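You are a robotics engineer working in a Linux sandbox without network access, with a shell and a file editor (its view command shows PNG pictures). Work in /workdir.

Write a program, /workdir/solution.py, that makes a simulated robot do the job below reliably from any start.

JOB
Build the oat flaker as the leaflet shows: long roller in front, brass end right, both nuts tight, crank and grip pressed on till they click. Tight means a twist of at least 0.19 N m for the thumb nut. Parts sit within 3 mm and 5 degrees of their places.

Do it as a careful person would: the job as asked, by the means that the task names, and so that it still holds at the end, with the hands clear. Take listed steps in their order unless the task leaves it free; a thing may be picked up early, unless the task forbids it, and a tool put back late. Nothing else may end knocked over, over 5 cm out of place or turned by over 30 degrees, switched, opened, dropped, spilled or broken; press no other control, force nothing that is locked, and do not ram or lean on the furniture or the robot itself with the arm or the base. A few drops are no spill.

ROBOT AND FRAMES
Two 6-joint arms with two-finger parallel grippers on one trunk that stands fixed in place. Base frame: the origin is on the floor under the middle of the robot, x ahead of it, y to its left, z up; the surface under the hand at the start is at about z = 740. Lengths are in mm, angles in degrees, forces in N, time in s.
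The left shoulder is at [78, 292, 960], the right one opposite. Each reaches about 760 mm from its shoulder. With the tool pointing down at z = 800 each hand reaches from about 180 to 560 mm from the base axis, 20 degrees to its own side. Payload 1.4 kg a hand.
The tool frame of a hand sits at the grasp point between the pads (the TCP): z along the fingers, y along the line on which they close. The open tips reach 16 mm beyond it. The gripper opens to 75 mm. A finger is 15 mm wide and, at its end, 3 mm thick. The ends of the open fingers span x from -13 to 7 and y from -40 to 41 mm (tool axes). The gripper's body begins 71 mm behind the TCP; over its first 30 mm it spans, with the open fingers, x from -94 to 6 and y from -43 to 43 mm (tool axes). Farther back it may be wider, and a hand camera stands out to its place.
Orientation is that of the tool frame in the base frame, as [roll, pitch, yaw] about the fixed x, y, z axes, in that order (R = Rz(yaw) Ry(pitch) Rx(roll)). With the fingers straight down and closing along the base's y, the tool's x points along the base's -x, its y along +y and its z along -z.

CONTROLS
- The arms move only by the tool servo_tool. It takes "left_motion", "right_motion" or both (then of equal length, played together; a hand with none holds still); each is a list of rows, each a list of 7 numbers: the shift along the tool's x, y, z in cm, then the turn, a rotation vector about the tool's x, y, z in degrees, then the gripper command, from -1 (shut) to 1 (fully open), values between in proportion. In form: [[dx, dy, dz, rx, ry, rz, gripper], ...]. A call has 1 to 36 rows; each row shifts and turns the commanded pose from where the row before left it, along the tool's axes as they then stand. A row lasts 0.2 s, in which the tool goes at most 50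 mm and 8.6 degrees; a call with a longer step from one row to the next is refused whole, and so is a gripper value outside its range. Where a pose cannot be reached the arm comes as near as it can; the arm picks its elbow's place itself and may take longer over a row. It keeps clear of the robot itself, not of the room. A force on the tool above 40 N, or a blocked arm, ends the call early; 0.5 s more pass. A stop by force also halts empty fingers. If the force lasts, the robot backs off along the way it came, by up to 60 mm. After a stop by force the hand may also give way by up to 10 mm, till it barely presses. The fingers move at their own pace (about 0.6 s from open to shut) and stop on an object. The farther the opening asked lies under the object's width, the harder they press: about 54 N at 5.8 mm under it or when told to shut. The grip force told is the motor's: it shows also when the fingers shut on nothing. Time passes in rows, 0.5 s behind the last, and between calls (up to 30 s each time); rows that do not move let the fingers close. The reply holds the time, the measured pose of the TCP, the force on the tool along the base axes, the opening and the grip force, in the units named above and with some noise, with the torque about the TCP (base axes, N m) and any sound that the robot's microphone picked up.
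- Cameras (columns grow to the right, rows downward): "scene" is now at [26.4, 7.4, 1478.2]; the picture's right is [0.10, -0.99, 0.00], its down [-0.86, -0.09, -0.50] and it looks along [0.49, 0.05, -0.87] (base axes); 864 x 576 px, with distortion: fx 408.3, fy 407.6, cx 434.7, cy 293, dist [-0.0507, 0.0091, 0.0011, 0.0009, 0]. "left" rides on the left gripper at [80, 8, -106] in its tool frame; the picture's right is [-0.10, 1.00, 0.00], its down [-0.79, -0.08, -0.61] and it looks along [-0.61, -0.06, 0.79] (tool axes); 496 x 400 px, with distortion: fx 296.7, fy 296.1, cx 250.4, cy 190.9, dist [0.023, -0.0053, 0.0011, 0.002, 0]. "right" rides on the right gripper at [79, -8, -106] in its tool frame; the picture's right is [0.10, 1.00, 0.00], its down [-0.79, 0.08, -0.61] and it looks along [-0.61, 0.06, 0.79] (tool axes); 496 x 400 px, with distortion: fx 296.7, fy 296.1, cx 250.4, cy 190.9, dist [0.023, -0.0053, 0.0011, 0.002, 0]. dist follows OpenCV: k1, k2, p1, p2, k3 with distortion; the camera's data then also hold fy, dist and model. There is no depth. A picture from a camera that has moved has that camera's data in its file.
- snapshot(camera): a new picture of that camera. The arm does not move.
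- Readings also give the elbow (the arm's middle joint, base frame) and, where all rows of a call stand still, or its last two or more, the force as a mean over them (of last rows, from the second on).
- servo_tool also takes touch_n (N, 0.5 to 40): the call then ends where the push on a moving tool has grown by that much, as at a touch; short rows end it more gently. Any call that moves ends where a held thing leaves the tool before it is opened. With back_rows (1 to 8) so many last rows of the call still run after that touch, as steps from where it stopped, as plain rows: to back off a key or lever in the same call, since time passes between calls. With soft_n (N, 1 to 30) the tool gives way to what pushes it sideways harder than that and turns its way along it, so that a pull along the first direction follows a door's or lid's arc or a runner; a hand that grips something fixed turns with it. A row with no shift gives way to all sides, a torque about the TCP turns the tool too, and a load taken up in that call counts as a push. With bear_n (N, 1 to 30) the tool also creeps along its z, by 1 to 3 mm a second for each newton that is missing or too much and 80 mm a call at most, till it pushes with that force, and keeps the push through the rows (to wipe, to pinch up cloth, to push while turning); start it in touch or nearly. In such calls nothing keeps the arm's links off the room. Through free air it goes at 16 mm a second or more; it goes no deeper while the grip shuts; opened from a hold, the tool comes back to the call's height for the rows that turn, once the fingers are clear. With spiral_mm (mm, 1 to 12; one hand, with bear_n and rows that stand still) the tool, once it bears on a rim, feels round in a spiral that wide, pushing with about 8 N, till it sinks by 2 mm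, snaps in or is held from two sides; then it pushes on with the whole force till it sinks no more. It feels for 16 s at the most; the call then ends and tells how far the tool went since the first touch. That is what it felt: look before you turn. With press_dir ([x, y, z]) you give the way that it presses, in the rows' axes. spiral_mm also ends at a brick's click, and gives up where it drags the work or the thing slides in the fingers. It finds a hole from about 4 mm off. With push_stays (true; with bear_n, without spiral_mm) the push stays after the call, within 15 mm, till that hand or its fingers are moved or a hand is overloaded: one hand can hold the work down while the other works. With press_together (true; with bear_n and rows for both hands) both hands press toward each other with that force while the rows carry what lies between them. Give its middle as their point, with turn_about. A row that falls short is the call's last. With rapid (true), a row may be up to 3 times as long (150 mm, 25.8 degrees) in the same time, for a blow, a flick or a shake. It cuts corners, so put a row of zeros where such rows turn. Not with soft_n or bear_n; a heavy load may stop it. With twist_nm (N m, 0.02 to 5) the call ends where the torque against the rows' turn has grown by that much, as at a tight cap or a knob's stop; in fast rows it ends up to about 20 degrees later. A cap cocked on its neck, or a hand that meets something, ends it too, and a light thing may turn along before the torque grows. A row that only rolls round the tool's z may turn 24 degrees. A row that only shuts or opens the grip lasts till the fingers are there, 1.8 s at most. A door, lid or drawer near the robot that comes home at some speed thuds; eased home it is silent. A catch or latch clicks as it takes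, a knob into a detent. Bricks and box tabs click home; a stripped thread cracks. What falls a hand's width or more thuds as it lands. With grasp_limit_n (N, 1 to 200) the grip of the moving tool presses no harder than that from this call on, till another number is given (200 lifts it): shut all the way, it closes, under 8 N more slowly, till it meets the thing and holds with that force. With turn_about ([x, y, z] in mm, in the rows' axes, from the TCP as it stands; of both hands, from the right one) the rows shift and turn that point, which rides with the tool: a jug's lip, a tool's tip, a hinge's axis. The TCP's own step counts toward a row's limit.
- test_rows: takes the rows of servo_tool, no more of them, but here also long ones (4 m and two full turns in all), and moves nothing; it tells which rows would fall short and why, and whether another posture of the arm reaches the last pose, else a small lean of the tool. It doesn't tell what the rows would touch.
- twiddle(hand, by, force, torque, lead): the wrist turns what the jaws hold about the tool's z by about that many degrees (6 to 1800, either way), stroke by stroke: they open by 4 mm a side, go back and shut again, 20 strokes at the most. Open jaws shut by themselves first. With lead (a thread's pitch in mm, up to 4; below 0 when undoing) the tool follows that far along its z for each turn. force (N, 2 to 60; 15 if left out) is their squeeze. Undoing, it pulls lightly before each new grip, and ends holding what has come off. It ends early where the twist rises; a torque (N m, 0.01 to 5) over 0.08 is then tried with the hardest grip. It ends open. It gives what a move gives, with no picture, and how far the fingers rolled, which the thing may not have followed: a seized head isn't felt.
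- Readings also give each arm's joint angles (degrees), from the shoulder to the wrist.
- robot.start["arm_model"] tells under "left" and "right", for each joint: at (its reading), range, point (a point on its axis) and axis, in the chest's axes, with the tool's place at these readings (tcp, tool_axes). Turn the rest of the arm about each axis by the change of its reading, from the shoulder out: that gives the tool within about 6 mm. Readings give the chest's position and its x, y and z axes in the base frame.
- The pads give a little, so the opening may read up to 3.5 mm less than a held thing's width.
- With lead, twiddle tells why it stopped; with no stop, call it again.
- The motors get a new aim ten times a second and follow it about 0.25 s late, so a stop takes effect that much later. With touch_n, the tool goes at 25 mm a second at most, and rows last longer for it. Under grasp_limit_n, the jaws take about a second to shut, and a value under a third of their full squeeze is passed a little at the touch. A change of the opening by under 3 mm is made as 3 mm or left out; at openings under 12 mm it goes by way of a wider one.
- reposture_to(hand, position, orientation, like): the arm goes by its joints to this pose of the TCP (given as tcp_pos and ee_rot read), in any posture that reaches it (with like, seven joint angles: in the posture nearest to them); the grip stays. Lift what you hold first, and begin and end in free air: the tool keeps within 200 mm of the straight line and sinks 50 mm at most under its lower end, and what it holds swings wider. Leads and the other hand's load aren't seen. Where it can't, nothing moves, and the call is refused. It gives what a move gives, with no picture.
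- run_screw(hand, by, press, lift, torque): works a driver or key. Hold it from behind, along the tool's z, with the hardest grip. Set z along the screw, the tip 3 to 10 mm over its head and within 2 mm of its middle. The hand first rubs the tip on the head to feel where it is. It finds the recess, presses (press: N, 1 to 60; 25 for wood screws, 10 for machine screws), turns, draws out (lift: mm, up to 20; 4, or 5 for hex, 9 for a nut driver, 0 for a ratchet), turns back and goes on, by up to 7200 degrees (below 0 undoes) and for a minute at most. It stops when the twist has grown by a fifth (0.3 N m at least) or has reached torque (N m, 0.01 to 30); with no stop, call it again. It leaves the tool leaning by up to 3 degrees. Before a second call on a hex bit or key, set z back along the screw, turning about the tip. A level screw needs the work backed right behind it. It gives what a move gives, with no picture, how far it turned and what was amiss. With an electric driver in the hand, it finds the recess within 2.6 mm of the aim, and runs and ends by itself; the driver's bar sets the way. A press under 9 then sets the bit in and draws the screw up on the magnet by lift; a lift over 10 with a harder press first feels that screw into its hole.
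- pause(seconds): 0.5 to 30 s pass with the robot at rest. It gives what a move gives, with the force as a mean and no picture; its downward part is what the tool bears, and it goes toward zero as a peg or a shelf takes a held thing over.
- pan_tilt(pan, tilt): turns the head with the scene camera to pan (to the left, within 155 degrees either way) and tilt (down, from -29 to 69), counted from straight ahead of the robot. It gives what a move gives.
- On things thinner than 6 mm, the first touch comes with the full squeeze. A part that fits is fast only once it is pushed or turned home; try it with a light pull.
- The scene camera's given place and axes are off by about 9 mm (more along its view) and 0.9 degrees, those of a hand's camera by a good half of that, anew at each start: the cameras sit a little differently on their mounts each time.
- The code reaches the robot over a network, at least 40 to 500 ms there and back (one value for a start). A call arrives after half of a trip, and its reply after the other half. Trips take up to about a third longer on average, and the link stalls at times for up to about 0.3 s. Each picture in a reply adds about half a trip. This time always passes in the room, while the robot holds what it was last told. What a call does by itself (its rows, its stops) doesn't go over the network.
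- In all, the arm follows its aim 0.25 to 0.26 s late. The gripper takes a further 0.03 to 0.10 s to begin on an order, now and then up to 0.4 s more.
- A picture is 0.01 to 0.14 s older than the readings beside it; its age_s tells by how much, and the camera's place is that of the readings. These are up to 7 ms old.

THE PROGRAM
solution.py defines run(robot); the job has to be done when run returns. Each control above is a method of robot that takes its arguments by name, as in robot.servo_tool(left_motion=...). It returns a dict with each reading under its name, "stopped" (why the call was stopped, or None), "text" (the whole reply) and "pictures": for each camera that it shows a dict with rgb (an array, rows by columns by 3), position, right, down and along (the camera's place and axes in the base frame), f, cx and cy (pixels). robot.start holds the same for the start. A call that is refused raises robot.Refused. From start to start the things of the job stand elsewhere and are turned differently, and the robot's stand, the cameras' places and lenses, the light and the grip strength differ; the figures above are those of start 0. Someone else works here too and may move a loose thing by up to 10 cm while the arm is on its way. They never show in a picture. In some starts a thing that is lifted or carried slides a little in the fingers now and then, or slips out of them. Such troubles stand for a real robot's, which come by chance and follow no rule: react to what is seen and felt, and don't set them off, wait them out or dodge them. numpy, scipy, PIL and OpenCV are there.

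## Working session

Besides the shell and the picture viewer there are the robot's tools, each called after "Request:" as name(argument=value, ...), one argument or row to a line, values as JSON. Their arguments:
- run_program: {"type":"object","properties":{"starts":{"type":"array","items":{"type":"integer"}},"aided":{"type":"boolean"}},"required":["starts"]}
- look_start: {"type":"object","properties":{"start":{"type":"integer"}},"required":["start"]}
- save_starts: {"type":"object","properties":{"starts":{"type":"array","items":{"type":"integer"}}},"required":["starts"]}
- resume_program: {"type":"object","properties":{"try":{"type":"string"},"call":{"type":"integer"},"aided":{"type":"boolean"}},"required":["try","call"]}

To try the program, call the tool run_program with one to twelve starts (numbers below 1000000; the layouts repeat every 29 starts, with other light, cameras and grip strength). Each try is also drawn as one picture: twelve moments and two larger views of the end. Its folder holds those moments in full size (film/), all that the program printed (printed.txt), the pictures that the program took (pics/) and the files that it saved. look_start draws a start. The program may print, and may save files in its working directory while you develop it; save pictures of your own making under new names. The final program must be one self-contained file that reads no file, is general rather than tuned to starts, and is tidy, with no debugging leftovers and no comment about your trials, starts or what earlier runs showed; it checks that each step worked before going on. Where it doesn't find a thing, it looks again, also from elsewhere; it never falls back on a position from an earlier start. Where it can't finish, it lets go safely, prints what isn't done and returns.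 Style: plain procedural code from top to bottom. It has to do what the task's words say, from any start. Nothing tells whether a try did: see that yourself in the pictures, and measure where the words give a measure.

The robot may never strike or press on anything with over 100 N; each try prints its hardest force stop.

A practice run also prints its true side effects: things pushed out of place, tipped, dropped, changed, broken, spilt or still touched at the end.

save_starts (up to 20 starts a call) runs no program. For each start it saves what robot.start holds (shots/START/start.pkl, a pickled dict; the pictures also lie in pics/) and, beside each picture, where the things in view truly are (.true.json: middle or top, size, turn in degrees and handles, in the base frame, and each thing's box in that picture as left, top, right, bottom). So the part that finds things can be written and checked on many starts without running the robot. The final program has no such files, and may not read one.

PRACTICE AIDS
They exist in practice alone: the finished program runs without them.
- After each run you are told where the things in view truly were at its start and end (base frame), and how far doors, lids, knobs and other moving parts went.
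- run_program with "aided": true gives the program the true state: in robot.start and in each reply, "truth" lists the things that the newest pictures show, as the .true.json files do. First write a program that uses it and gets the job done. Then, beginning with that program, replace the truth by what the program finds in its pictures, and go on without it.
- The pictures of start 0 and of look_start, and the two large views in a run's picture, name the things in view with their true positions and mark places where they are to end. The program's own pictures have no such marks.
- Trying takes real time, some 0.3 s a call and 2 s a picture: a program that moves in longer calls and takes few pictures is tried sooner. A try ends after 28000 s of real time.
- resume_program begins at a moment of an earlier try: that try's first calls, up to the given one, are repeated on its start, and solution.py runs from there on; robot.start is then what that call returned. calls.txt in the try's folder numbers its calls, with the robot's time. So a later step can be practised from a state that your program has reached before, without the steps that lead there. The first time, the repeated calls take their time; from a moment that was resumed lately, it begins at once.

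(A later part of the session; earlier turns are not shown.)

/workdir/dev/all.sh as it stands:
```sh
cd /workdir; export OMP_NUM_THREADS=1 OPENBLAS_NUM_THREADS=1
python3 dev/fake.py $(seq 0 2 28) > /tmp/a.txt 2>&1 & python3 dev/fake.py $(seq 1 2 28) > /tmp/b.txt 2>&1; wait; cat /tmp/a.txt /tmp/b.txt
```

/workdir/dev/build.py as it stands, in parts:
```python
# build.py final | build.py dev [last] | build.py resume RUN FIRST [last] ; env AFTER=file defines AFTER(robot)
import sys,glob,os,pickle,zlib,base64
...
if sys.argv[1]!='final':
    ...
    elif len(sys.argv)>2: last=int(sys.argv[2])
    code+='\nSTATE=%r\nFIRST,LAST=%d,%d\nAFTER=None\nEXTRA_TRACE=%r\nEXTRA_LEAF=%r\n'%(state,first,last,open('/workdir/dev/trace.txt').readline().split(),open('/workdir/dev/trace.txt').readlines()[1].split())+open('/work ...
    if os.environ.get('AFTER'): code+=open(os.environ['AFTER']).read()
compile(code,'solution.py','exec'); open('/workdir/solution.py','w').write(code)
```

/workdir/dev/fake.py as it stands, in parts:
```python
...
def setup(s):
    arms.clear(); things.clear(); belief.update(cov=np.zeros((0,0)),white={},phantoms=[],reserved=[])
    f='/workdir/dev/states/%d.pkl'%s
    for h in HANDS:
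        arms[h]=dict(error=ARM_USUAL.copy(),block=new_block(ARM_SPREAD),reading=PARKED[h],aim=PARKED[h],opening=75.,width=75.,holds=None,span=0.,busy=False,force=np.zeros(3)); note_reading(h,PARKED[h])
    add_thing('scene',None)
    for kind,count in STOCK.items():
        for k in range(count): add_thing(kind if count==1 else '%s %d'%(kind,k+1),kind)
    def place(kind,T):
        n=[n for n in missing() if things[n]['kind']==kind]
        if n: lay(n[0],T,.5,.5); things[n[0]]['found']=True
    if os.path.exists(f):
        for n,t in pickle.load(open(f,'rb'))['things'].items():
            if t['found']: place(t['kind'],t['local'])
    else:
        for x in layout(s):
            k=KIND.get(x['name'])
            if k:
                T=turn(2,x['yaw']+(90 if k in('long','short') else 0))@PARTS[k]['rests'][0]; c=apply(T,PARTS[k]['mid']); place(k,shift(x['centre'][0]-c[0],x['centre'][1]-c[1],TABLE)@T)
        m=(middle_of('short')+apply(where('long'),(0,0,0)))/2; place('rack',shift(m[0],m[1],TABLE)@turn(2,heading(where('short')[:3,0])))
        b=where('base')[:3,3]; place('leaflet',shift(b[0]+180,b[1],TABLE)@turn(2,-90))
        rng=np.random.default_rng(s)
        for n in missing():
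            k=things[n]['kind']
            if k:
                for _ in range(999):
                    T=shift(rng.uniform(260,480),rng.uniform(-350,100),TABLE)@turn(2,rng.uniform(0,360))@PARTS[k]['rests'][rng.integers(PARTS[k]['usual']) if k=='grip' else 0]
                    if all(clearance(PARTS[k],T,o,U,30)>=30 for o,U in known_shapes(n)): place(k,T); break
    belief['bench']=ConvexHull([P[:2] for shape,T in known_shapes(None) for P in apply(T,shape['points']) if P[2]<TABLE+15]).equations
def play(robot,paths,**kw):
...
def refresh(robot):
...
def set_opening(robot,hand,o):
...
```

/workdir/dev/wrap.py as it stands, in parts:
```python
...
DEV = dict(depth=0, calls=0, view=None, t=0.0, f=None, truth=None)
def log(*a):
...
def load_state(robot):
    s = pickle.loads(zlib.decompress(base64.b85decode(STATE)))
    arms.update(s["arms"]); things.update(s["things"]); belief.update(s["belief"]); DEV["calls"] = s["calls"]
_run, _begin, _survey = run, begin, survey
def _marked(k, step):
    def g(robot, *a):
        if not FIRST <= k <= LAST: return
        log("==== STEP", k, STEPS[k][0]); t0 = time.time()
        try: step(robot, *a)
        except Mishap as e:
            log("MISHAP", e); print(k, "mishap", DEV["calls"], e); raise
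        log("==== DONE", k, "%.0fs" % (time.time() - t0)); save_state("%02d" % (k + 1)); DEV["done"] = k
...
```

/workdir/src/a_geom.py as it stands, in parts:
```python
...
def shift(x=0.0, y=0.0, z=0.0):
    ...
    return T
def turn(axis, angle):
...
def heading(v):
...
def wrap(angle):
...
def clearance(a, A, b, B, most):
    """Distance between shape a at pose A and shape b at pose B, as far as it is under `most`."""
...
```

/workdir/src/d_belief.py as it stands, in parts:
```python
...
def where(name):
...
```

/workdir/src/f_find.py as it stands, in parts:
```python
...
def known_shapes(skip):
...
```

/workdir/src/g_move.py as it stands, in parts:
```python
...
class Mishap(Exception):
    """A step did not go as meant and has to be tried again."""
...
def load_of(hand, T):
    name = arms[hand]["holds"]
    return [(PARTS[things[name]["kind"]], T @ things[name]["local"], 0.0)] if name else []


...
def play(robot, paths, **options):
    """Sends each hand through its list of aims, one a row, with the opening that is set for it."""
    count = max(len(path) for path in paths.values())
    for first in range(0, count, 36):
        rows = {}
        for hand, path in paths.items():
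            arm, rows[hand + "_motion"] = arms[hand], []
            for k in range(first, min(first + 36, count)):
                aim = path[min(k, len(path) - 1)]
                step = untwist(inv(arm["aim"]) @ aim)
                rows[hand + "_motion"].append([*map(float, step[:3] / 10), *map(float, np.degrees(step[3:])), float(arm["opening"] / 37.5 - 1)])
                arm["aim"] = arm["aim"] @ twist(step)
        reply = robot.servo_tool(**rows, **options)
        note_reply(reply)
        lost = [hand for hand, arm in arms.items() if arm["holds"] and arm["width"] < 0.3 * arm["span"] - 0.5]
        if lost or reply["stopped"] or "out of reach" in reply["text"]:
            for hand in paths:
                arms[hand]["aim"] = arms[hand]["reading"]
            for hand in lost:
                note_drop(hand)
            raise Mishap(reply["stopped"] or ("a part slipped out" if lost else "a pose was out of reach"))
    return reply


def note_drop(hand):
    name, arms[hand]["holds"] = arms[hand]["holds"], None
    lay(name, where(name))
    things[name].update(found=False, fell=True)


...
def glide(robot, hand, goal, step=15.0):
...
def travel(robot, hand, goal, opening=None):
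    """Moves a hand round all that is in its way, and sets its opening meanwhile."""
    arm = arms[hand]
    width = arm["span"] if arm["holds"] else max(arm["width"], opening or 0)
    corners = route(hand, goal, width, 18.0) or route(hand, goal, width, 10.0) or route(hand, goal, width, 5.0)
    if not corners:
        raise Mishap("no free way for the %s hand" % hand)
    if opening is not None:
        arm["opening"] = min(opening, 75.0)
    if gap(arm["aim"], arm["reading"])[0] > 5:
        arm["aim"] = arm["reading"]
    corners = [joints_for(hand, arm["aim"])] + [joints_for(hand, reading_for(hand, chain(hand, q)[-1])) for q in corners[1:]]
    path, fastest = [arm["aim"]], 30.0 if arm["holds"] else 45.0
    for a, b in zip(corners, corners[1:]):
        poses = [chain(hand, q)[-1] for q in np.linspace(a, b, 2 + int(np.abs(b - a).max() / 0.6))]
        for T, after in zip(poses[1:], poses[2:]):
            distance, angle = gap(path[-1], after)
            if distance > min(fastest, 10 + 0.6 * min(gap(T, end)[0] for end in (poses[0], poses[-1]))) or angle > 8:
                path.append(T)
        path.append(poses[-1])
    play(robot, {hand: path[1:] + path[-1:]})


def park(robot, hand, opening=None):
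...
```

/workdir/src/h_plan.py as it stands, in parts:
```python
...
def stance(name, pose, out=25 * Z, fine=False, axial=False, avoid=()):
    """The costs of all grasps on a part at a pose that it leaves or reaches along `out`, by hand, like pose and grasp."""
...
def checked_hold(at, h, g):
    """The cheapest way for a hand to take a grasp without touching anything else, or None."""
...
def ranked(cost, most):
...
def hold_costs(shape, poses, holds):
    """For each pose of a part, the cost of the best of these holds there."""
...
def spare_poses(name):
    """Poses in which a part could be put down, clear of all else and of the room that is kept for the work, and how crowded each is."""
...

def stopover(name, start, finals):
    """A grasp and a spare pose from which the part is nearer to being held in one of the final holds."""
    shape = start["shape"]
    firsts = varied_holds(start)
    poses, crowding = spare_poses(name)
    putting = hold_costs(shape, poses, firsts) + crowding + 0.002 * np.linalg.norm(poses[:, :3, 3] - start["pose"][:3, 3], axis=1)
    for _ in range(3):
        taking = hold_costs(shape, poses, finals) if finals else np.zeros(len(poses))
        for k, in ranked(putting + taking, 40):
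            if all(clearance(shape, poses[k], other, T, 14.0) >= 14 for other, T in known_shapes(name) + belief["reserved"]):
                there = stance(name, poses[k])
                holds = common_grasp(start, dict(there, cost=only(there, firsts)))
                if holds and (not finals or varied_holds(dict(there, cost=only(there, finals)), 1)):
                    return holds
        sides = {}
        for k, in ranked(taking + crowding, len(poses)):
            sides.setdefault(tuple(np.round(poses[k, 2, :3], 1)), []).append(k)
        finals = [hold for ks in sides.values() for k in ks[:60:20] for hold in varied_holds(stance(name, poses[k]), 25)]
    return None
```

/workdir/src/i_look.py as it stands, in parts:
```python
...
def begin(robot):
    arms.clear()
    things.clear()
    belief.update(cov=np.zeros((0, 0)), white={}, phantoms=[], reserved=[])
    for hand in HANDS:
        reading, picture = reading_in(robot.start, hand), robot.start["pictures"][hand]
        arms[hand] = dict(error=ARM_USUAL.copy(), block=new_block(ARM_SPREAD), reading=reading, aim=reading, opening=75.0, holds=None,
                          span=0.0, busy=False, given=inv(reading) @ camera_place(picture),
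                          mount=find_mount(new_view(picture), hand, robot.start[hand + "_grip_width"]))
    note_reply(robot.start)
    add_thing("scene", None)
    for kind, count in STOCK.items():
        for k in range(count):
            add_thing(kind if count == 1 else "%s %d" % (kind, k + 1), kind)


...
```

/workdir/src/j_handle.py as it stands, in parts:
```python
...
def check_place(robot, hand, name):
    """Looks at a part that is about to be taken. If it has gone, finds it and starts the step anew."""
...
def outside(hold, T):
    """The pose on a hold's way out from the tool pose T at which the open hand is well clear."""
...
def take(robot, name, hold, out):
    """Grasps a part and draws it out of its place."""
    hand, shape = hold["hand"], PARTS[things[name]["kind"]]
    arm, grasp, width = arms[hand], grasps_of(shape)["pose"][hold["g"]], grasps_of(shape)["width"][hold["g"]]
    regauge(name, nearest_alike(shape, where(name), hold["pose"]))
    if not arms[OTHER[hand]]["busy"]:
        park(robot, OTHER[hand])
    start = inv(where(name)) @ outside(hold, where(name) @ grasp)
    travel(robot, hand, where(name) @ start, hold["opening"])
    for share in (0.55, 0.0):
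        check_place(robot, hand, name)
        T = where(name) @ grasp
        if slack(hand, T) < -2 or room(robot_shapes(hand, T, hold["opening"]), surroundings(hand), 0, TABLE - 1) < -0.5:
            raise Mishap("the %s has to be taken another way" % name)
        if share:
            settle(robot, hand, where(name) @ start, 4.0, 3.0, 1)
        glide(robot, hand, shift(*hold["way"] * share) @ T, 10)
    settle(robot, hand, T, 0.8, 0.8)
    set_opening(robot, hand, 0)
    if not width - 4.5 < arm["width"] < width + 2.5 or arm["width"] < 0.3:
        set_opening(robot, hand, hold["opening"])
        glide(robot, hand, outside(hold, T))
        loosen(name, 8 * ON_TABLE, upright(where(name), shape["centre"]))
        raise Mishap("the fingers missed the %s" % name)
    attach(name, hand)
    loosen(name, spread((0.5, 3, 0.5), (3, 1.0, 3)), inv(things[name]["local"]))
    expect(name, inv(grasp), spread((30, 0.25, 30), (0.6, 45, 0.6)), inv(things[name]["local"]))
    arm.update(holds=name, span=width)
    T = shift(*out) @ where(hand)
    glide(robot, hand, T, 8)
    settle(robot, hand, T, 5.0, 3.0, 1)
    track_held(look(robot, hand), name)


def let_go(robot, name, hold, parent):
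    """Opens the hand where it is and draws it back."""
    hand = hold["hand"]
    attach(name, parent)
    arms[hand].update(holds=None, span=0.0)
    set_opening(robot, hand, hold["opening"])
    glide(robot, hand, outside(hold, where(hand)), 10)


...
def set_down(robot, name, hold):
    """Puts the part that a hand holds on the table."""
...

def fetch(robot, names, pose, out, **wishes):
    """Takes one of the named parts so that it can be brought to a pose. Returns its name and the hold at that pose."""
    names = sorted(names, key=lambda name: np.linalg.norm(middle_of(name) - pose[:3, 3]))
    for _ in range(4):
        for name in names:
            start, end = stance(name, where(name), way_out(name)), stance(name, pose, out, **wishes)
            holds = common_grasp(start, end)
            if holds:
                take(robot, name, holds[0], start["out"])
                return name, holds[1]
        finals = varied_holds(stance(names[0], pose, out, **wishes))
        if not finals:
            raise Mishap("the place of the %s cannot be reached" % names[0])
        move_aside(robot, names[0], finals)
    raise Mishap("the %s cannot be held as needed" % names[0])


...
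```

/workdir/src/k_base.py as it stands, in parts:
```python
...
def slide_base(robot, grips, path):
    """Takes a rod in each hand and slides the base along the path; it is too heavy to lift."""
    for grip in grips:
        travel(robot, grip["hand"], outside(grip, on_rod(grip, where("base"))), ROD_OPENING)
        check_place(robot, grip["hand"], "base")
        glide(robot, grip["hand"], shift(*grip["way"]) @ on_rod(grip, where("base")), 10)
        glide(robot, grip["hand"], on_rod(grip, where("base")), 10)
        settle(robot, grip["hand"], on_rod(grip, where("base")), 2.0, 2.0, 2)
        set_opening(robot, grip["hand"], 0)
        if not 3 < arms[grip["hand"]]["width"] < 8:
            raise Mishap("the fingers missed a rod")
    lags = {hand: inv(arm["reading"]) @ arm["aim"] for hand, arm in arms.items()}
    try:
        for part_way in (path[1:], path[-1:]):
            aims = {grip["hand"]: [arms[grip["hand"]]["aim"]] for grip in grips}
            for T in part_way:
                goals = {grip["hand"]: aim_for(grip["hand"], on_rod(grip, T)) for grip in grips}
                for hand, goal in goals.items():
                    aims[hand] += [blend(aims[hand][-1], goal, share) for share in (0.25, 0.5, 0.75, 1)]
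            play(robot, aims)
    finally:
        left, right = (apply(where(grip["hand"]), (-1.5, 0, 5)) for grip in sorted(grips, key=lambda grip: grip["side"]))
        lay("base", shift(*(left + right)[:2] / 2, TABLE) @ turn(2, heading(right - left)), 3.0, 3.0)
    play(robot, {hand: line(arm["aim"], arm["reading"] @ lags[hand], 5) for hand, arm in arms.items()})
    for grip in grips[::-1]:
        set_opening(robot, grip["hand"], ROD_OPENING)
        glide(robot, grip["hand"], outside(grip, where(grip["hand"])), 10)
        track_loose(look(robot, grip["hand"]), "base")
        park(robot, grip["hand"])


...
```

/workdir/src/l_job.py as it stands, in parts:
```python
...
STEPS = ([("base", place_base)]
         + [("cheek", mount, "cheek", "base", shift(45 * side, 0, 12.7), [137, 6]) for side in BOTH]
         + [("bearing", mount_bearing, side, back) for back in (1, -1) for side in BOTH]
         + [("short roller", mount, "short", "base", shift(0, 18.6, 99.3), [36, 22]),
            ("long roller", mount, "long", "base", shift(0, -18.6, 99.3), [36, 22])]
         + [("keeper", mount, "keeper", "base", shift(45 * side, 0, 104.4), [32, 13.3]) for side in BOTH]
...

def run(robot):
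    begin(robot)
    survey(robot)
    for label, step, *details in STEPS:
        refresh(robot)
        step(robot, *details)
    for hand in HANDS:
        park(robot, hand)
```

```bash
cd /workdir; export OMP_NUM_THREADS=1 OPENBLAS_NUM_THREADS=1; python3 - <<'E'
import re
def sub(f,a,b,n=1):
    s=open(f).read(); assert a in s,(f,a); open(f,'w').write(s.replace(a,b,n))
sub('src/g_move.py','''        lost = [hand for hand, arm in arms.items() if arm["holds"] and arm["width"] < 0.3 * arm["span"] - 0.5]
''','''        lost = [hand for hand, arm in arms.items() if arm["holds"] and (
            arm["width"] < 0.3 * arm["span"] - 0.5 or "(%s hand): the held thing left" % hand in (reply["stopped"] or ""))]
''')
sub('src/g_move.py','''    name, arms[hand]["holds"] = arms[hand]["holds"], None
''','''    name = arms[hand]["holds"]
    arms[hand].update(holds=None, span=0.0)
''')
sub('src/g_move.py','''    play(robot, {hand: path[1:] + path[-1:]})
''','''    arm["exit"] = None
    play(robot, {hand: path[1:] + path[-1:]})
    arm["exit"] = goal
''')
sub('src/i_look.py','span=0.0, busy=False,','span=0.0, busy=False, exit=None,')
sub('src/j_handle.py','''    travel(robot, hand, where(name) @ start, hold["opening"])
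''','''    travel(robot, hand, where(name) @ start, hold["opening"])
    arm["hold"] = hold
''')
sub('src/j_handle.py','''        set_opening(robot, hand, hold["opening"])
        glide(robot, hand, outside(hold, T))
        loosen''','''        loosen''')
sub('src/j_handle.py','''    T = shift(*out) @ where(hand)
    glide''','''    T = arm["exit"] = shift(*out) @ where(hand)
    glide''')
sub('src/j_handle.py','''    arms[hand].update(holds=None, span=0.0)
    set_opening(robot, hand, hold["opening"])
    glide(robot, hand, outside(hold, where(hand)), 10)
''','''    arms[hand].update(holds=None, span=0.0, exit=outside(hold, where(hand)))
    set_opening(robot, hand, hold["opening"])
    glide(robot, hand, arms[hand]["exit"], 10)
''')
sub('src/k_base.py','''        check_place(robot, grip["hand"], "base")
''','''        arms[grip["hand"]]["hold"] = grip
        check_place(robot, grip["hand"], "base")
''')
sub('src/k_base.py','''        lay("base", shift(*(left + right)[:2] / 2, TABLE) @ turn(2, heading(right - left)), 3.0, 3.0)
''','''        lay("base", shift(*(left + right)[:2] / 2, TABLE) @ turn(2, heading(right - left)), 3.0, 3.0)
        for grip in grips:
            arms[grip["hand"]]["exit"] = outside(grip, where(grip["hand"]))
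''')
sub('src/k_base.py','''glide(robot, grip["hand"], outside(grip, where(grip["hand"])), 10)
        track''','''glide(robot, grip["hand"], arms[grip["hand"]]["exit"], 10)
        track''')
sub('src/j_handle.py','''def fetch(robot''','''def put_away(robot, hand):
    """Puts down what a hand holds, wherever that can be done with the grasp that it has."""
    name, g = arms[hand]["holds"], arms[hand]["hold"]["g"]
    shape = PARTS[things[name]["kind"]]
    poses, crowding = spare_poses(name)
    for k, in ranked(hold_costs(shape, poses, [arms[hand]["hold"]]) + crowding, 60):
        hold = is_free(name, poses[k]) and checked_hold(stance(name, poses[k]), HANDS.index(hand), g)
        if hold:
            return set_down(robot, name, hold)
    raise Mishap("there is no room to put the %s down" % name)


def recover(robot):
    """Takes both hands out of the work and empties them."""
    for hand, arm in arms.items():
        arm["busy"] = False
        if not arm["holds"] and arm["opening"] < 5:
            set_opening(robot, hand, arm["hold"]["opening"])
        goal, arm["exit"] = arm["exit"], None
        if goal is not None and gap(where(hand), goal)[0] > 8:
            arm["aim"] = arm["reading"]
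            glide(robot, hand, goal, 6)
    for hand, arm in arms.items():
        if arm["holds"]:
            put_away(robot, hand)


def fetch(robot''')
sub('src/h_plan.py','''def stopover(''','''def is_free(name, pose):
    return all(clearance(PARTS[things[name]["kind"]], pose, other, T, 14.0) >= 14 for other, T in known_shapes(name) + belief["reserved"])


def stopover(''')
sub('src/h_plan.py','''            if all(clearance(shape, poses[k], other, T, 14.0) >= 14 for other, T in known_shapes(name) + belief["reserved"]):
''','''            if is_free(name, poses[k]):
''')
s=open('src/l_job.py').read()
s=s[:s.index('def run(robot)')]+'''def attempt(robot, label, step, *details):
    """Does a step, starting it anew after a mishap. Returns whether it got done."""
    for _ in range(8):
        try:
            recover(robot)
            step(robot, *details)
            return True
        except (Mishap, robot.Refused) as trouble:
            print("%s: %s" % (label, trouble))
    return False


def withdraw(robot):
    for hand in HANDS:
        park(robot, hand, 75)


def do_step(robot, step, *details):
    refresh(robot)
    step(robot, *details)


def run(robot):
    begin(robot)
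    left = list(STEPS)
    if attempt(robot, "finding the parts", survey):
        while left and attempt(robot, left[0][0], do_step, *left[0][1:]):
            left.pop(0)
    attempt(robot, "drawing back", withdraw)
    print("not done: " + ", ".join(step[0] for step in left) if left else "done")
'''
open('src/l_job.py','w').write(s)
sub('dev/wrap.py','''DEV["calls"] = s["calls"]
''','''DEV["calls"] = s["calls"]
    for a in arms.values(): a.setdefault("exit", None)
''')
sub('dev/wrap.py','''            log("MISHAP", e); print(k, "mishap", DEV["calls"], e); raise''','''            log("MISHAP", e); DEV["mishaps"] = DEV.get("mishaps", 0) + 1
            if DEV["mishaps"] > int(MOST): raise RuntimeError("too many mishaps: %s" % e)
            raise''')
sub('dev/build.py',"AFTER=None\\n","AFTER=None\\nMOST='+os.environ.get('MOST','6')+'\\n")
sub('dev/build.py',"code+='\\nSTATE","code+=('\\nSTATE")
sub('dev/build.py',"EXTRA_LEAF=%r\\n'%","EXTRA_LEAF=%r\\n')%")
sub('dev/fake.py','busy=False,','busy=False,exit=None,')
E
printf 'look_at slide_base recover put_away\nease tie_in plan_slide\n' > dev/trace.txt; MOST=3 python3 dev/build.py resume 011_start0 0 6; N=3 python3 dev/fake.py 0
```

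```text
resume at call 15
0 5s/4 ~nut  ~bear ~bear slide6/6(65,105) l29 l29
```

Request:
run_program(
  starts=[0],
)

```text
start 0: the program ran to its end; ended at 112 s after 72 calls; force stops 0; side effects: none; picture: runs/014_start0/film.png
truly, at the start (base frame, mm): flaker base middle [518.0, 130.0, 815.0], turned -93.0 degrees; flaker cheek middle [567.0, 280.0, 792.0], turned -74.0 degrees; bearing keeper middle [621.0, 536.0, 752.0], turned 29.0 degrees; bronze bearing middle [355.0, 242.0, 755.0], turned 10.0 degrees; bronze bearing middle [289.0, 181.0, 755.0], turned 7.0 degrees; flaker cheek middle [520.0, 399.0, 792.0], turned -123.0 degrees; bearing keeper middle [469.0, 569.0, 752.0], turned 37.0 degrees; bronze bearing middle [308.0, 46.0, 755.0], turned 145.0 degrees; bronze bearing middle [402.0, 216.0, 755.0], turned 19.0 degrees; long roller middle [358.0, 360.0, 768.0], turned 179.0 degrees; short roller middle [429.0, 371.0, 768.0], turned 179.0 degrees; flaker deck middle [546.0, -71.0, 744.0], turned -90.0 degrees; flaker hopper middle [548.0, -241.0, 784.0], turned -149.0 degrees; flaker hopper lid middle [390.0, -270.0, 757.0], turned 113.0 degrees; flake box middle [389.0, -135.0, 762.0], turned 80.0 degrees; thumb nut middle [361.0, 131.0, 748.0], turned -62.0 degrees
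truly, at the end (base frame, mm): flaker base middle [518.0, 130.0, 815.0], turned -93.0 degrees; flaker cheek middle [568.0, 280.0, 792.0], turned -72.0 degrees; bearing keeper middle [621.0, 536.0, 752.0], turned 29.0 degrees; bronze bearing middle [355.0, 242.0, 755.0], turned 10.0 degrees; bronze bearing middle [289.0, 181.0, 755.0], turned 7.0 degrees; flaker cheek middle [520.0, 399.0, 792.0], turned -123.0 degrees; bearing keeper middle [469.0, 569.0, 752.0], turned 37.0 degrees; bronze bearing middle [294.0, -88.0, 755.0], turned -122.0 degrees; bronze bearing middle [443.0, 491.0, 755.0], turned 121.0 degrees; long roller middle [358.0, 360.0, 768.0], turned 179.0 degrees; short roller middle [429.0, 371.0, 768.0], turned 179.0 degrees; flaker deck middle [546.0, -71.0, 744.0], turned -90.0 degrees; flaker hopper middle [548.0, -241.0, 784.0], turned -149.0 degrees; flaker hopper lid middle [390.0, -270.0, 757.0], turned 113.0 degrees; flake box middle [389.0, -135.0, 762.0], turned 80.0 degrees; thumb nut middle [503.0, 326.0, 748.0], turned -47.0 degrees
base: a pose was out of reach
tance(a, (list, tuple, set)): return "(" + ",".join(short(x) for x in list(a)[:4]) + ")"
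                                                                ~~~~~^^^
  File "solution.py", line 2082, in short
    if isinstance(a, dict) and "opening" in a: return "[%s g%d v%d open%.0f cost%.1f way%s]" % (a["hand"], a["g"], a["v"], a["opening"], a["cost"], np.round(a["way"]))
                                                                                                           ~^^^^^
KeyError: 'g'

last step done None calls 87 real 141 cpu 15 sim 112
```

```bash
cd /workdir; export OMP_NUM_THREADS=1 OPENBLAS_NUM_THREADS=1; sed -i 's/if isinstance(a, dict) and "opening" in a: return/if isinstance(a, dict) and "side" in a: return "[%s side%d h%d]" % (a["hand"], a["side"], a["height"])\n    if isinstance(a, dict) and "opening" in a: return/' dev/wrap.py;  MOST=3 python3 dev/build.py resume 011_start0 0 6
```

```text
resume at call 15
```

Request:
resume_program(
  try="011_start0",
  call=15,
)

```text
start 0: the program ran to its end; ended at 921 s after 626 calls; force stops 0; side effects: none; picture: runs/015_start0/film.png
truly, at the start (base frame, mm): flaker base middle [518.0, 130.0, 815.0], turned -93.0 degrees; flaker cheek middle [567.0, 280.0, 792.0], turned -74.0 degrees; bearing keeper middle [621.0, 536.0, 752.0], turned 29.0 degrees; bronze bearing middle [355.0, 242.0, 755.0], turned 10.0 degrees; bronze bearing middle [289.0, 181.0, 755.0], turned 7.0 degrees; flaker cheek middle [520.0, 399.0, 792.0], turned -123.0 degrees; bearing keeper middle [469.0, 569.0, 752.0], turned 37.0 degrees; bronze bearing middle [308.0, 46.0, 755.0], turned 145.0 degrees; bronze bearing middle [402.0, 216.0, 755.0], turned 19.0 degrees; long roller middle [358.0, 360.0, 768.0], turned 179.0 degrees; short roller middle [429.0, 371.0, 768.0], turned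 179.0 degrees; flaker deck middle [546.0, -71.0, 744.0], turned -90.0 degrees; flaker hopper middle [548.0, -241.0, 784.0], turned -149.0 degrees; flaker hopper lid middle [390.0, -270.0, 757.0], turned 113.0 degrees; flake box middle [389.0, -135.0, 762.0], turned 80.0 degrees; thumb nut middle [361.0, 131.0, 748.0], turned -62.0 degrees
truly, at the end (base frame, mm): flaker base middle [415.0, 108.0, 815.0], turned -87.0 degrees; flaker cheek middle [413.0, 153.0, 806.0], turned -87.0 degrees; bearing keeper middle [621.0, 536.0, 752.0], turned 29.0 degrees; bronze bearing middle [394.0, 152.0, 844.0], turned 93.0 degrees; bronze bearing middle [435.0, 65.0, 844.0], turned 93.0 degrees; flaker cheek middle [417.0, 63.0, 806.0], turned -87.0 degrees; bearing keeper middle [469.0, 569.0, 752.0], turned 37.0 degrees; bronze bearing middle [398.0, 63.0, 844.0], turned -87.0 degrees; bronze bearing middle [431.0, 154.0, 844.0], turned 93.0 degrees; long roller middle [358.0, 360.0, 768.0], turned 179.0 degrees; short roller middle [429.0, 371.0, 768.0], turned 179.0 degrees; flaker deck middle [546.0, -71.0, 744.0], turned -90.0 degrees; flaker hopper middle [548.0, -241.0, 784.0], turned -149.0 degrees; flaker hopper lid middle [390.0, -270.0, 757.0], turned 113.0 degrees; flake box middle [389.0, -135.0, 762.0], turned 80.0 degrees; thumb nut middle [490.0, 328.0, 748.0], turned -136.0 degrees
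base: stopped in row 5 (left hand): the held thing left the tool; the commanded pose is now the measured one
cheek: the cheek 2 would not go in
done
last step done 6 calls 641 real 1344 cpu 37 sim 921
```

```bash
cd /workdir; grep -n "STEP\|DONE\|MISHAP" runs/015_start0/log.txt; sed -n '/MISHAP/,/STEP 2/p' runs/015_start0/log.txt | grep -v "confirm\|common_grasp\|stopover" | cut -c1-190 | head -150
```

```text
5:  16     0 ==== STEP 0 base
42:  43    86 MISHAP stopped in row 5 (left hand): the held thing left the tool; the commanded pose is now the measured one
49:  46    93 ==== STEP 0 base
116: 116   204 ==== DONE 0 141s
120: 117   204 ==== STEP 1 cheek
200: 227   348 MISHAP the cheek 2 would not go in
216: 239   372 ==== STEP 1 cheek
290: 327   478 ==== DONE 1 158s
295: 329   482 ==== STEP 2 cheek
372: 416   590 ==== DONE 2 181s
377: 418   595 ==== STEP 3 bearing
441: 477   678 ==== DONE 3 137s
446: 479   683 ==== STEP 4 bearing
501: 528   748 ==== DONE 4 102s
506: 530   754 ==== STEP 5 bearing
554: 571   807 ==== DONE 5 89s
559: 573   811 ==== STEP 6 bearing
623: 640   916 ==== DONE 6 198s
  43    86 MISHAP stopped in row 5 (left hand): the held thing left the tool; the commanded pose is now the measured one
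  43    86 recover 
  44    88  set_opening left 41.2 ->   
  44    88 refresh 
  45    93  travel left [ 220.  520. 1010.] None ->   
  46    93  search bearing 1 [396. 211. 782.] 135 -> q0.68 c0.88 m0.68  
  46    93  hunt 
  46    93 ==== STEP 0 base
  46    93 move_aside bearing 1
  46    93  take bearing 1 [left g365 v1 open41 cost0.4 way[ 0. 12. 43.]] [ 0.  0. 25.]
  47    97   travel left [400. 222. 805.] 41.2 ->   
  47    97   check_place left bearing 1
  48    97    track bearing 1 True m0.78/q0.79/L472/s0 m0.78/q0.78/L472/s0 moved [-0.  -0.3 -0.   0.1 -0.1 -0.4]
  49    99   check_place left bearing 1
  50    99    track bearing 1 True m0.77/q0.78/L541/s1 m0.77/q0.77/L537/s1 moved [ 0.1 -0.  -0.1 -0.2 -0.1 -0.2]
  56   106   set_opening left 0 ->   
  58   107   track bearing 1 True m0.74/q0.75/L437/s2 m0.75/q0.75/L435/s1 moved [-0.   0.1 -0.2 -0.9  0.2 -0.3]
  58   107  set_down bearing 1 [left g365 v1 open41 cost0.8 way[ 0. 12. 43.]]
  59   110   travel left [410. 255. 786.] ->   
  60   110   track bearing 1 True m0.75/q0.75/L435/s0 m0.75/q0.75/L437/s0 moved [-0.   0.  -0.1  0.   0.1 -0.1]
  64   115   ease left [-4.  2. -4.] [-0. -0. -1.] ->   
  64   115   let_go bearing 1 [left g365 v1 open41 cost0.8 way[ 0. 12. 43.]] None
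  65   116    set_opening left 41.2 ->   
  66   118   check_place left bearing 1
  67   118    track bearing 1 True m0.78/q0.78/L532/s1 m0.78/q0.78/L532/s0 moved [ 1.2 -0.8 -0.   0.1 -0.1  0.2]
  67   118 move_aside bearing 4
  67   118  take bearing 4 [right g355 v1 open41 cost0.2 way[ -7. -10.  43.]] [ 0.  0. 25.]
  68   124   travel left [ 220.  520. 1010.] None ->   
  69   130   travel right [292.  26. 802.] 41.2 ->   
  69   130   check_place right bearing 4
  70   130    track bearing 4 True m0.71/q0.71/L659/s1 m0.71/q0.71/L659/s0 moved [ 0.2 -0.  -0.1  0.1  0.  -0.1]
  72   132   check_place right bearing 4
  73   132    track bearing 4 True m0.74/q0.74/L673/s0 m0.74/q0.74/L679/s0 moved [-0.  -0.2  0.   0.1  0.1 -0.1]
  79   138   set_opening right 0 ->   
  82   140   track bearing 4 True m0.60/q0.62/L570/s8 m0.63/q0.63/L564/s1 moved [-0.   1.3  1.5  0.1  0.1  0.1]
  82   140  set_down bearing 4 [right g355 v0 open41 cost0.5 way[  6. -10.  43.]]
  83   144   travel right [278. -90. 782.] ->   
  84   144   track bearing 4 True m0.54/q0.54/L571/s0 m0.63/q0.63/L557/s1 moved [-0.1  1.7 -1.3  2.5 -0.2  0.4]
  88   149   ease right [-1. -4. -7.] [-0. -0. -1.] ->   
  88   149   let_go bearing 4 [right g355 v0 open41 cost0.5 way[  6. -10.  43.]] None
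  89   150    set_opening right 41.2 ->   
  90   152   check_place right bearing 4
  91   152    track bearing 4 True m0.72/q0.73/L562/s3 m0.73/q0.73/L562/s2 moved [ 0.7 -2.8 -0.1  0.2  0.2 -0.4]
  91   152 refresh 
  92   159  travel right [ 220. -520. 1010.] None ->   
  93   159  hunt 
  93   159 plan_slide ([512. 122. 740.],[491. 118. 740.],[469. 113. 740.],[448. 109. 740.]) -> (([left side-1 h65],[right side1 h105]),6)  
  93   159 slide_base ([left side-1 h65],[right side1 h105]) ([512. 122. 740.],[491. 118. 740.],[469. 113. 740.],[448. 109. 740.])
  94   164  travel left [482. 186. 838.] 24.0 ->   
  94   164  check_place left base
  95   164   track base True m0.67/q0.67/L2760/s2 m0.67/q0.67/L2762/s1 moved [ 0.6  1.1  0.1  0.1 -0.  -0.1]
  99   170  set_opening left 0 ->   
 100   175  travel right [496.  40. 877.] 24.0 ->   
 100   175  check_place right base
 101   175   track base True m0.76/q0.77/L1413/s4 m0.76/q0.77/L1414/s2 moved [-0.8  1.7  0.1  0.3 -0.   0.1]
 105   180  set_opening right 0 ->   
 109   189  set_opening right 24.0 ->   
 111   191  track base True m0.79/q0.80/L1718/s3 m0.79/q0.80/L1721/s3 moved [ 0.9  3.7  1.1 -0.1  0.   0.6]
 112   196  travel right [ 220. -520. 1010.] None ->   
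 113   198  set_opening left 24.0 ->   
 115   200  track base True m0.67/q0.69/L2735/s4 m0.68/q0.68/L2738/s1 moved [-1.9 -0.7 -0.3 -0.  -0.1  0.3]
 116   204  travel left [ 220.  520. 1010.] None ->   
 116   204 ==== DONE 0 141s
 116   204 recover 
 116   204 refresh 
 117   204  hunt 
 117   204 ==== STEP 1 cheek
 117   204 fetch (cheek 1,cheek 2) [408. 147. 753.] [  0.   0. 159.]
 117   204  take cheek 2 [left g591 v1 open34 cost0.3 way[-22.  -6.  39.]] [ 0.  0. 25.]
 118   208   travel left [515. 259. 885.] 34.0 ->   
 118   208   check_place left cheek 2
 119   208    track cheek 2 True m0.76/q0.76/L941/s1 m0.78/q0.78/L942/s1 moved [ 0.4 -0.1  0.  -0.1 -0.1  0. ]
 120   211   check_place left cheek 2
 121   211    track cheek 2 True m0.80/q0.81/L808/s5 m0.81/q0.81/L806/s0 moved [-0.8  0.7  0.1 -0.  -0.   0.1]
 123   214   set_opening left 0 ->   
 126   216   track cheek 2 True m0.77/q0.77/L1238/s1 m0.77/q0.77/L1203/s0 moved [-0.5 -0.6  0.1 -0.1  0.5 -0. ]
 126   216 fetch  -> (cheek 2,[left g591 v0 open34 cost0.4 way[-22.  -1.  39.]])  
 126   216 insert <cheek 2> (137,6)
 127   221  travel left [405. 147. 978.] ->   
 128   221  track cheek 2 True m0.85/q0.86/L1071/s2 m0.86/q0.86/L1068/s0 moved [ 0.3  0.4 -0.   0.1 -0.2  0. ]
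 128   221  track base True m0.73/q0.74/L262/s2 m0.74/q0.74/L262/s0 moved [ 0.4 -1.  -0.1 -0.   0.1 -0.1]
 128   221  inspect <cheek 2> -> True off [ -3.   -0.8 162.8] rot [1.2 0.1 0.2] lag [ 3.3 -1.6 -3.3] F [-2.3  1.8 -2.4] w 17.8 
 128   221  pass_gate <cheek 2> 137
 132   225   track cheek 2 True m0.83/q0.83/L1069/s0 m0.83/q0.83/L1069/s0 moved [ 0.1  0.1 -0.   0.  -0.   0. ]
 132   225   track base True m0.76/q0.76/L628/s2 m0.76/q0.77/L632/s1 moved [ 0.3 -0.4  0.1  0.   0.1  0.2]
 132   225   inspect <cheek 2> -> True off [ -0.3  -0.3 137.7] rot [-0.2  0.1 -0.2] lag [ 1.4 -1.2 -2.9] F [2.2 0.2 2.2] w 17.8 
 135   227   track cheek 2 True m0.84/q0.84/L1068/s0 m0.83/q0.83/L1068/s0 moved [ 0.   0.1 -0.   0.  -0.   0. ]
 135   227   track base True m0.74/q0.74/L632/s1 m0.75/q0.75/L631/s0 moved [-0.3  0.4  0.1  0.   0.   0.1]
 135   227   inspect <cheek 2> -> True off [ -0.6  -0.9 137.9] rot [-0.1 -0.1 -0.3] lag [ 1.4 -2.6  2.1] F [ 0.6 -0.2 -1.8] w 17.8 
 138   229   track cheek 2 True m0.83/q0.83/L1069/s0 m0.83/q0.83/L1069/s0 moved [ 0. -0. -0. -0. -0.  0.]
 138   229   track base True m0.75/q0.75/L575/s0 m0.76/q0.76/L575/s0 moved [-0.  -0.1  0.   0.   0.  -0. ]
 138   229   inspect <cheek 2> -> True off [  0.3   0.6 142.3] rot [ 0.1 -0.1  0.1] lag [ 0.6 -2.  -2.7] F [ 0.4 -0.4 -0.4] w 17.8 
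 140   232   push <cheek 2> 131 ->  off [ -0.1  -0.2 134.2] rot [-0.  -0.2  0. ] lag [ 0.8 -2.2 -6.2] F [ 0.7 -1.3  0.1] w 17.8 
 140   232  pass_gate  ->  off [ -0.1  -0.2 134.2] rot [-0.  -0.2  0. ] lag [ 0.8 -2.2 -6.2] F [ 0.7 -1.3  0.1] w 17.8 
 140   232  slide_to <cheek 2> 11
 141   232   ease left [ 1. -2. -3.] [-0.  0. -1.] ->   
 143   236   push <cheek 2> 113.8 ->  off [ -0.3   2.1 125.1] rot [ 1.3 -0.4 -0.1] lag [  0.1  -3.1 -14.3] F [-3.6  1.3  2.6] w 17.8 
 144   238   ease left [ 1. -2. -3.] [-0.  0. -1.] ->   
 145   240   ease left [ 1. -2. -3.] [-0.  0. -1.] ->   
 147   243   push <cheek 2> 56.9 ->  off [-0.6  0.6 61.7] rot [-0.  -0.   0.1] lag [-1.9 -3.6 -7.8] F [ 0.6 -0.5  1.4] w 17.8 
 148   244   ease left [ 1. -2. -3.] [-0.  0. -1.] ->   
 150   248   push <cheek 2> 22.8 ->  off [ 0.7 -0.8 24.3] rot [-0.3  0.1  0.1] lag [-1.4 -3.  -4.5] F [-1.7  2.   0.9] w 17.8 
 151   249   ease left [ 1. -2. -3.] [-0.  0. -1.] ->   
 152   250  slide_to  -> True off [-0.   0.2 11.1] rot [ 0.  -0.1  0.1] lag [-1.8 -3.7 -3.8] F [-0.9 -0.3  1. ] w 17.8 
 152   250  pass_gate <cheek 2> 6
 156   253   track cheek 2 True m0.80/q0.81/L986/s5 m0.82/q0.82/L1022/s1 moved [-0.2 -0.3  0.4 -0.4  0.   0.1]
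 156   253   track base True m0.71/q0.73/L1956/s5 m0.72/q0.72/L1967/s3 moved [ 0.1 -0.8  1.1  0.   0.  -0.3]
 156   253   inspect <cheek 2> -> True off [ 0.6 -0.1  8.6] rot [-0.3 -0.   0.2] lag [-2.3 -4.2 -4.5] F [0.1 0.4 0.4] w 17.8 
 162   258   push <cheek 2> 0 ->  off [-0.9  0.9  6.2] rot [ 0.1 -0.   0.5] lag [-3.3 -3.4 -5.4] F [-2.7  0.8  1.9] w 17.8 
 162   258   wiggle <cheek 2> 6
 166   269   wiggle  -> False off [-0.6  1.2  6.1] rot [0.1 0.1 0.2] lag [-3.6 -3.  -5.3] F [ 1.4 -2.   0.8] w 17.8 
 167   270   ease left [-3. -3.  1.] [-0.  0. -1.] ->   
 171   272   track cheek 2 True m0.77/q0.77/L988/s2 m0.78/q0.78/L1025/s0 moved [-0.1  0.2  0.   0.1 -0.   0.1]
 171   272   track base True m0.74/q0.74/L1940/s3 m0.74/q0.75/L1947/s1 moved [-0.2  0.8 -0.2  0.1 -0.   0.1]
 171   272   inspect <cheek 2> -> True off [-0.2 -0.9 10.2] rot [ 0.1  0.  -0.1] lag [-2.3 -4.  -1.8] F [-1.4  0.2 -1.8] w 17.8 
 174   274   track cheek 2 True m0.81/q0.81/L1024/s2 m0.80/q0.81/L1038/s0 moved [-0.1  0.3  0.1  0.4 -0.1  0.1]
 174   274   track base True m0.71/q0.72/L1945/s4 m0.72/q0.72/L1946/s2 moved [-0.1  0.2 -0.2  0.  -0.   0. ]
 174   274   inspect <cheek 2> -> True off [-0.2 -0.3  9.3] rot [0.3 0.1 0. ] lag [-1.4 -4.  -3.2] F [-2.4  1.4 -1.2] w 17.8 
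 180   280   push <cheek 2> 0 ->  off [0.3 0.2 6.5] rot [ 0.1 -0.1  0. ] lag [-1.7 -3.5 -7.9] F [-2.3  0.6  3.1] w 17.8 
 180   280   wiggle <cheek 2> 6
 184   291   wiggle  -> False off [0.2 0.  6.3] rot [-0.   0.1  0.1] lag [-1.6 -3.4 -7.8] F [-0.7  0.1  2.7] w 17.8 
 185   292   ease left [-2. -4. -2.] [-0.  0. -1.] ->   
 188   293   track cheek 2 True m0.79/q0.80/L1038/s2 m0.80/q0.80/L1042/s0 moved [ 0.   0.2  0.   0.3 -0.1  0.1]
 188   293   track base True m0.71/q0.72/L1964/s2 m0.72/q0.73/L1966/s3 moved [ 0.4 -0.1  0.1  0.1 -0.   0. ]
 188   293   inspect <cheek 2> -> True off [-0.2 -0.1  9. ] rot [ 0.3 -0.   0.2] lag [-1.8 -4.   0.4] F [ 0.6  0.9 -2.4] w 17.8 
 194   299   push <cheek 2> 0 ->  off [-0.3  0.2  6.2] rot [ 0.   0.  -0.1] lag [-1.1 -5.9 -7.7] F [-3.4  0.3  3.6] w 17.8 
 194   299   wiggle <cheek 2> 6
 198   309   wiggle  -> False off [-1.   0.3  6.2] rot [-0.2  0.2  0.2] lag [-1.4 -6.4 -7.7] F [-1.4 -0.1  4.3] w 17.8 
 199   310   ease left [-1. -5. -2.] [-0. -0. -1.] ->   
 202   312   track cheek 2 True m0.78/q0.78/L1042/s1 m0.78/q0.78/L1054/s0 moved [-0.   0.7  0.   0.5 -0.   0. ]
 202   312   track base True m0.72/q0.72/L1973/s1 m0.72/q0.72/L1973/s1 moved [ 0.4 -0.2 -0.1  0.  -0.  -0. ]
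 202   312   inspect <cheek 2> -> True off [-0.3  0.   8.6] rot [ 0.6 -0.  -0. ] lag [ 0.2 -5.4  1.3] F [ 3.9 -1.4 -2.1] w 17.8 
 207   317   push <cheek 2> 0 ->  off [ 0.  -0.2  6.8] rot [-0.1  0.   0.1] lag [-0.3 -7.2 -9. ] F [-3.   1.8  4.4] w 17.8 
 207   317   wiggle <cheek 2> 6
 211   327   wiggle  -> False off [-0.2 -0.1  6.6] rot [-0.2  0.3  0.3] lag [-0.5 -7.2 -8.8] F [-1.6  0.1  5.8] w 17.8 
 212   328   ease left [-1. -7. -2.] [-0. -0. -1.] ->   
 216   330   track cheek 2 True m0.75/q0.76/L968/s2 m0.76/q0.76/L1035/s1 moved [ 0.1  0.6  0.1  0.5 -0.1  0. ]
 216   330   track base True m0.74/q0.75/L1980/s5 m0.74/q0.75/L1981/s3 moved [ 0.1  0.1  0.6  0.  -0.1 -0. ]
 216   330   inspect <cheek 2> -> True off [-0.3 -0.2  9. ] rot [ 0.3  0.  -0.1] lag [ 0.6 -8.1  0.7] F [ 5.2 -2.4 -2.6] w 17.8 
 222   337   push <cheek 2> 0 ->  off [0.5 0.2 5.8] rot [ 0. -0. -0.] lag [ 1.4 -8.1 -8.2] F [-1.4  1.   7.9] w 17.8 
 222   337   wiggle <cheek 2> 6
 226   347   wiggle  -> False off [ 0.4 -0.1  5.9] rot [-0.3 -0.   0.1] lag [ 1.4 -8.2 -8.4] F [-1.4 -0.2  4.8] w 17.8 
 227   348   ease left [ 1. -9. -2.] [-0. -0. -1.] ->   
 227   348 MISHAP the cheek 2 would not go in
 227   348 recover 
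 228   355  put_away left
 228   355   set_down cheek 2 [left g591 v1 open34 cost0.3 way[-22.   0.  39.]]
 229   359    travel left [541. 259. 831.] ->   
 230   359    track cheek 2 True m0.83/q0.83/L1102/s0 m0.83/q0.83/L1101/s0 moved [-0.   0.1 -0.   0.1 -0.   0.1]
 234   364    ease left [-5.  6. -9.] [-0. -0. -1.] ->   
```

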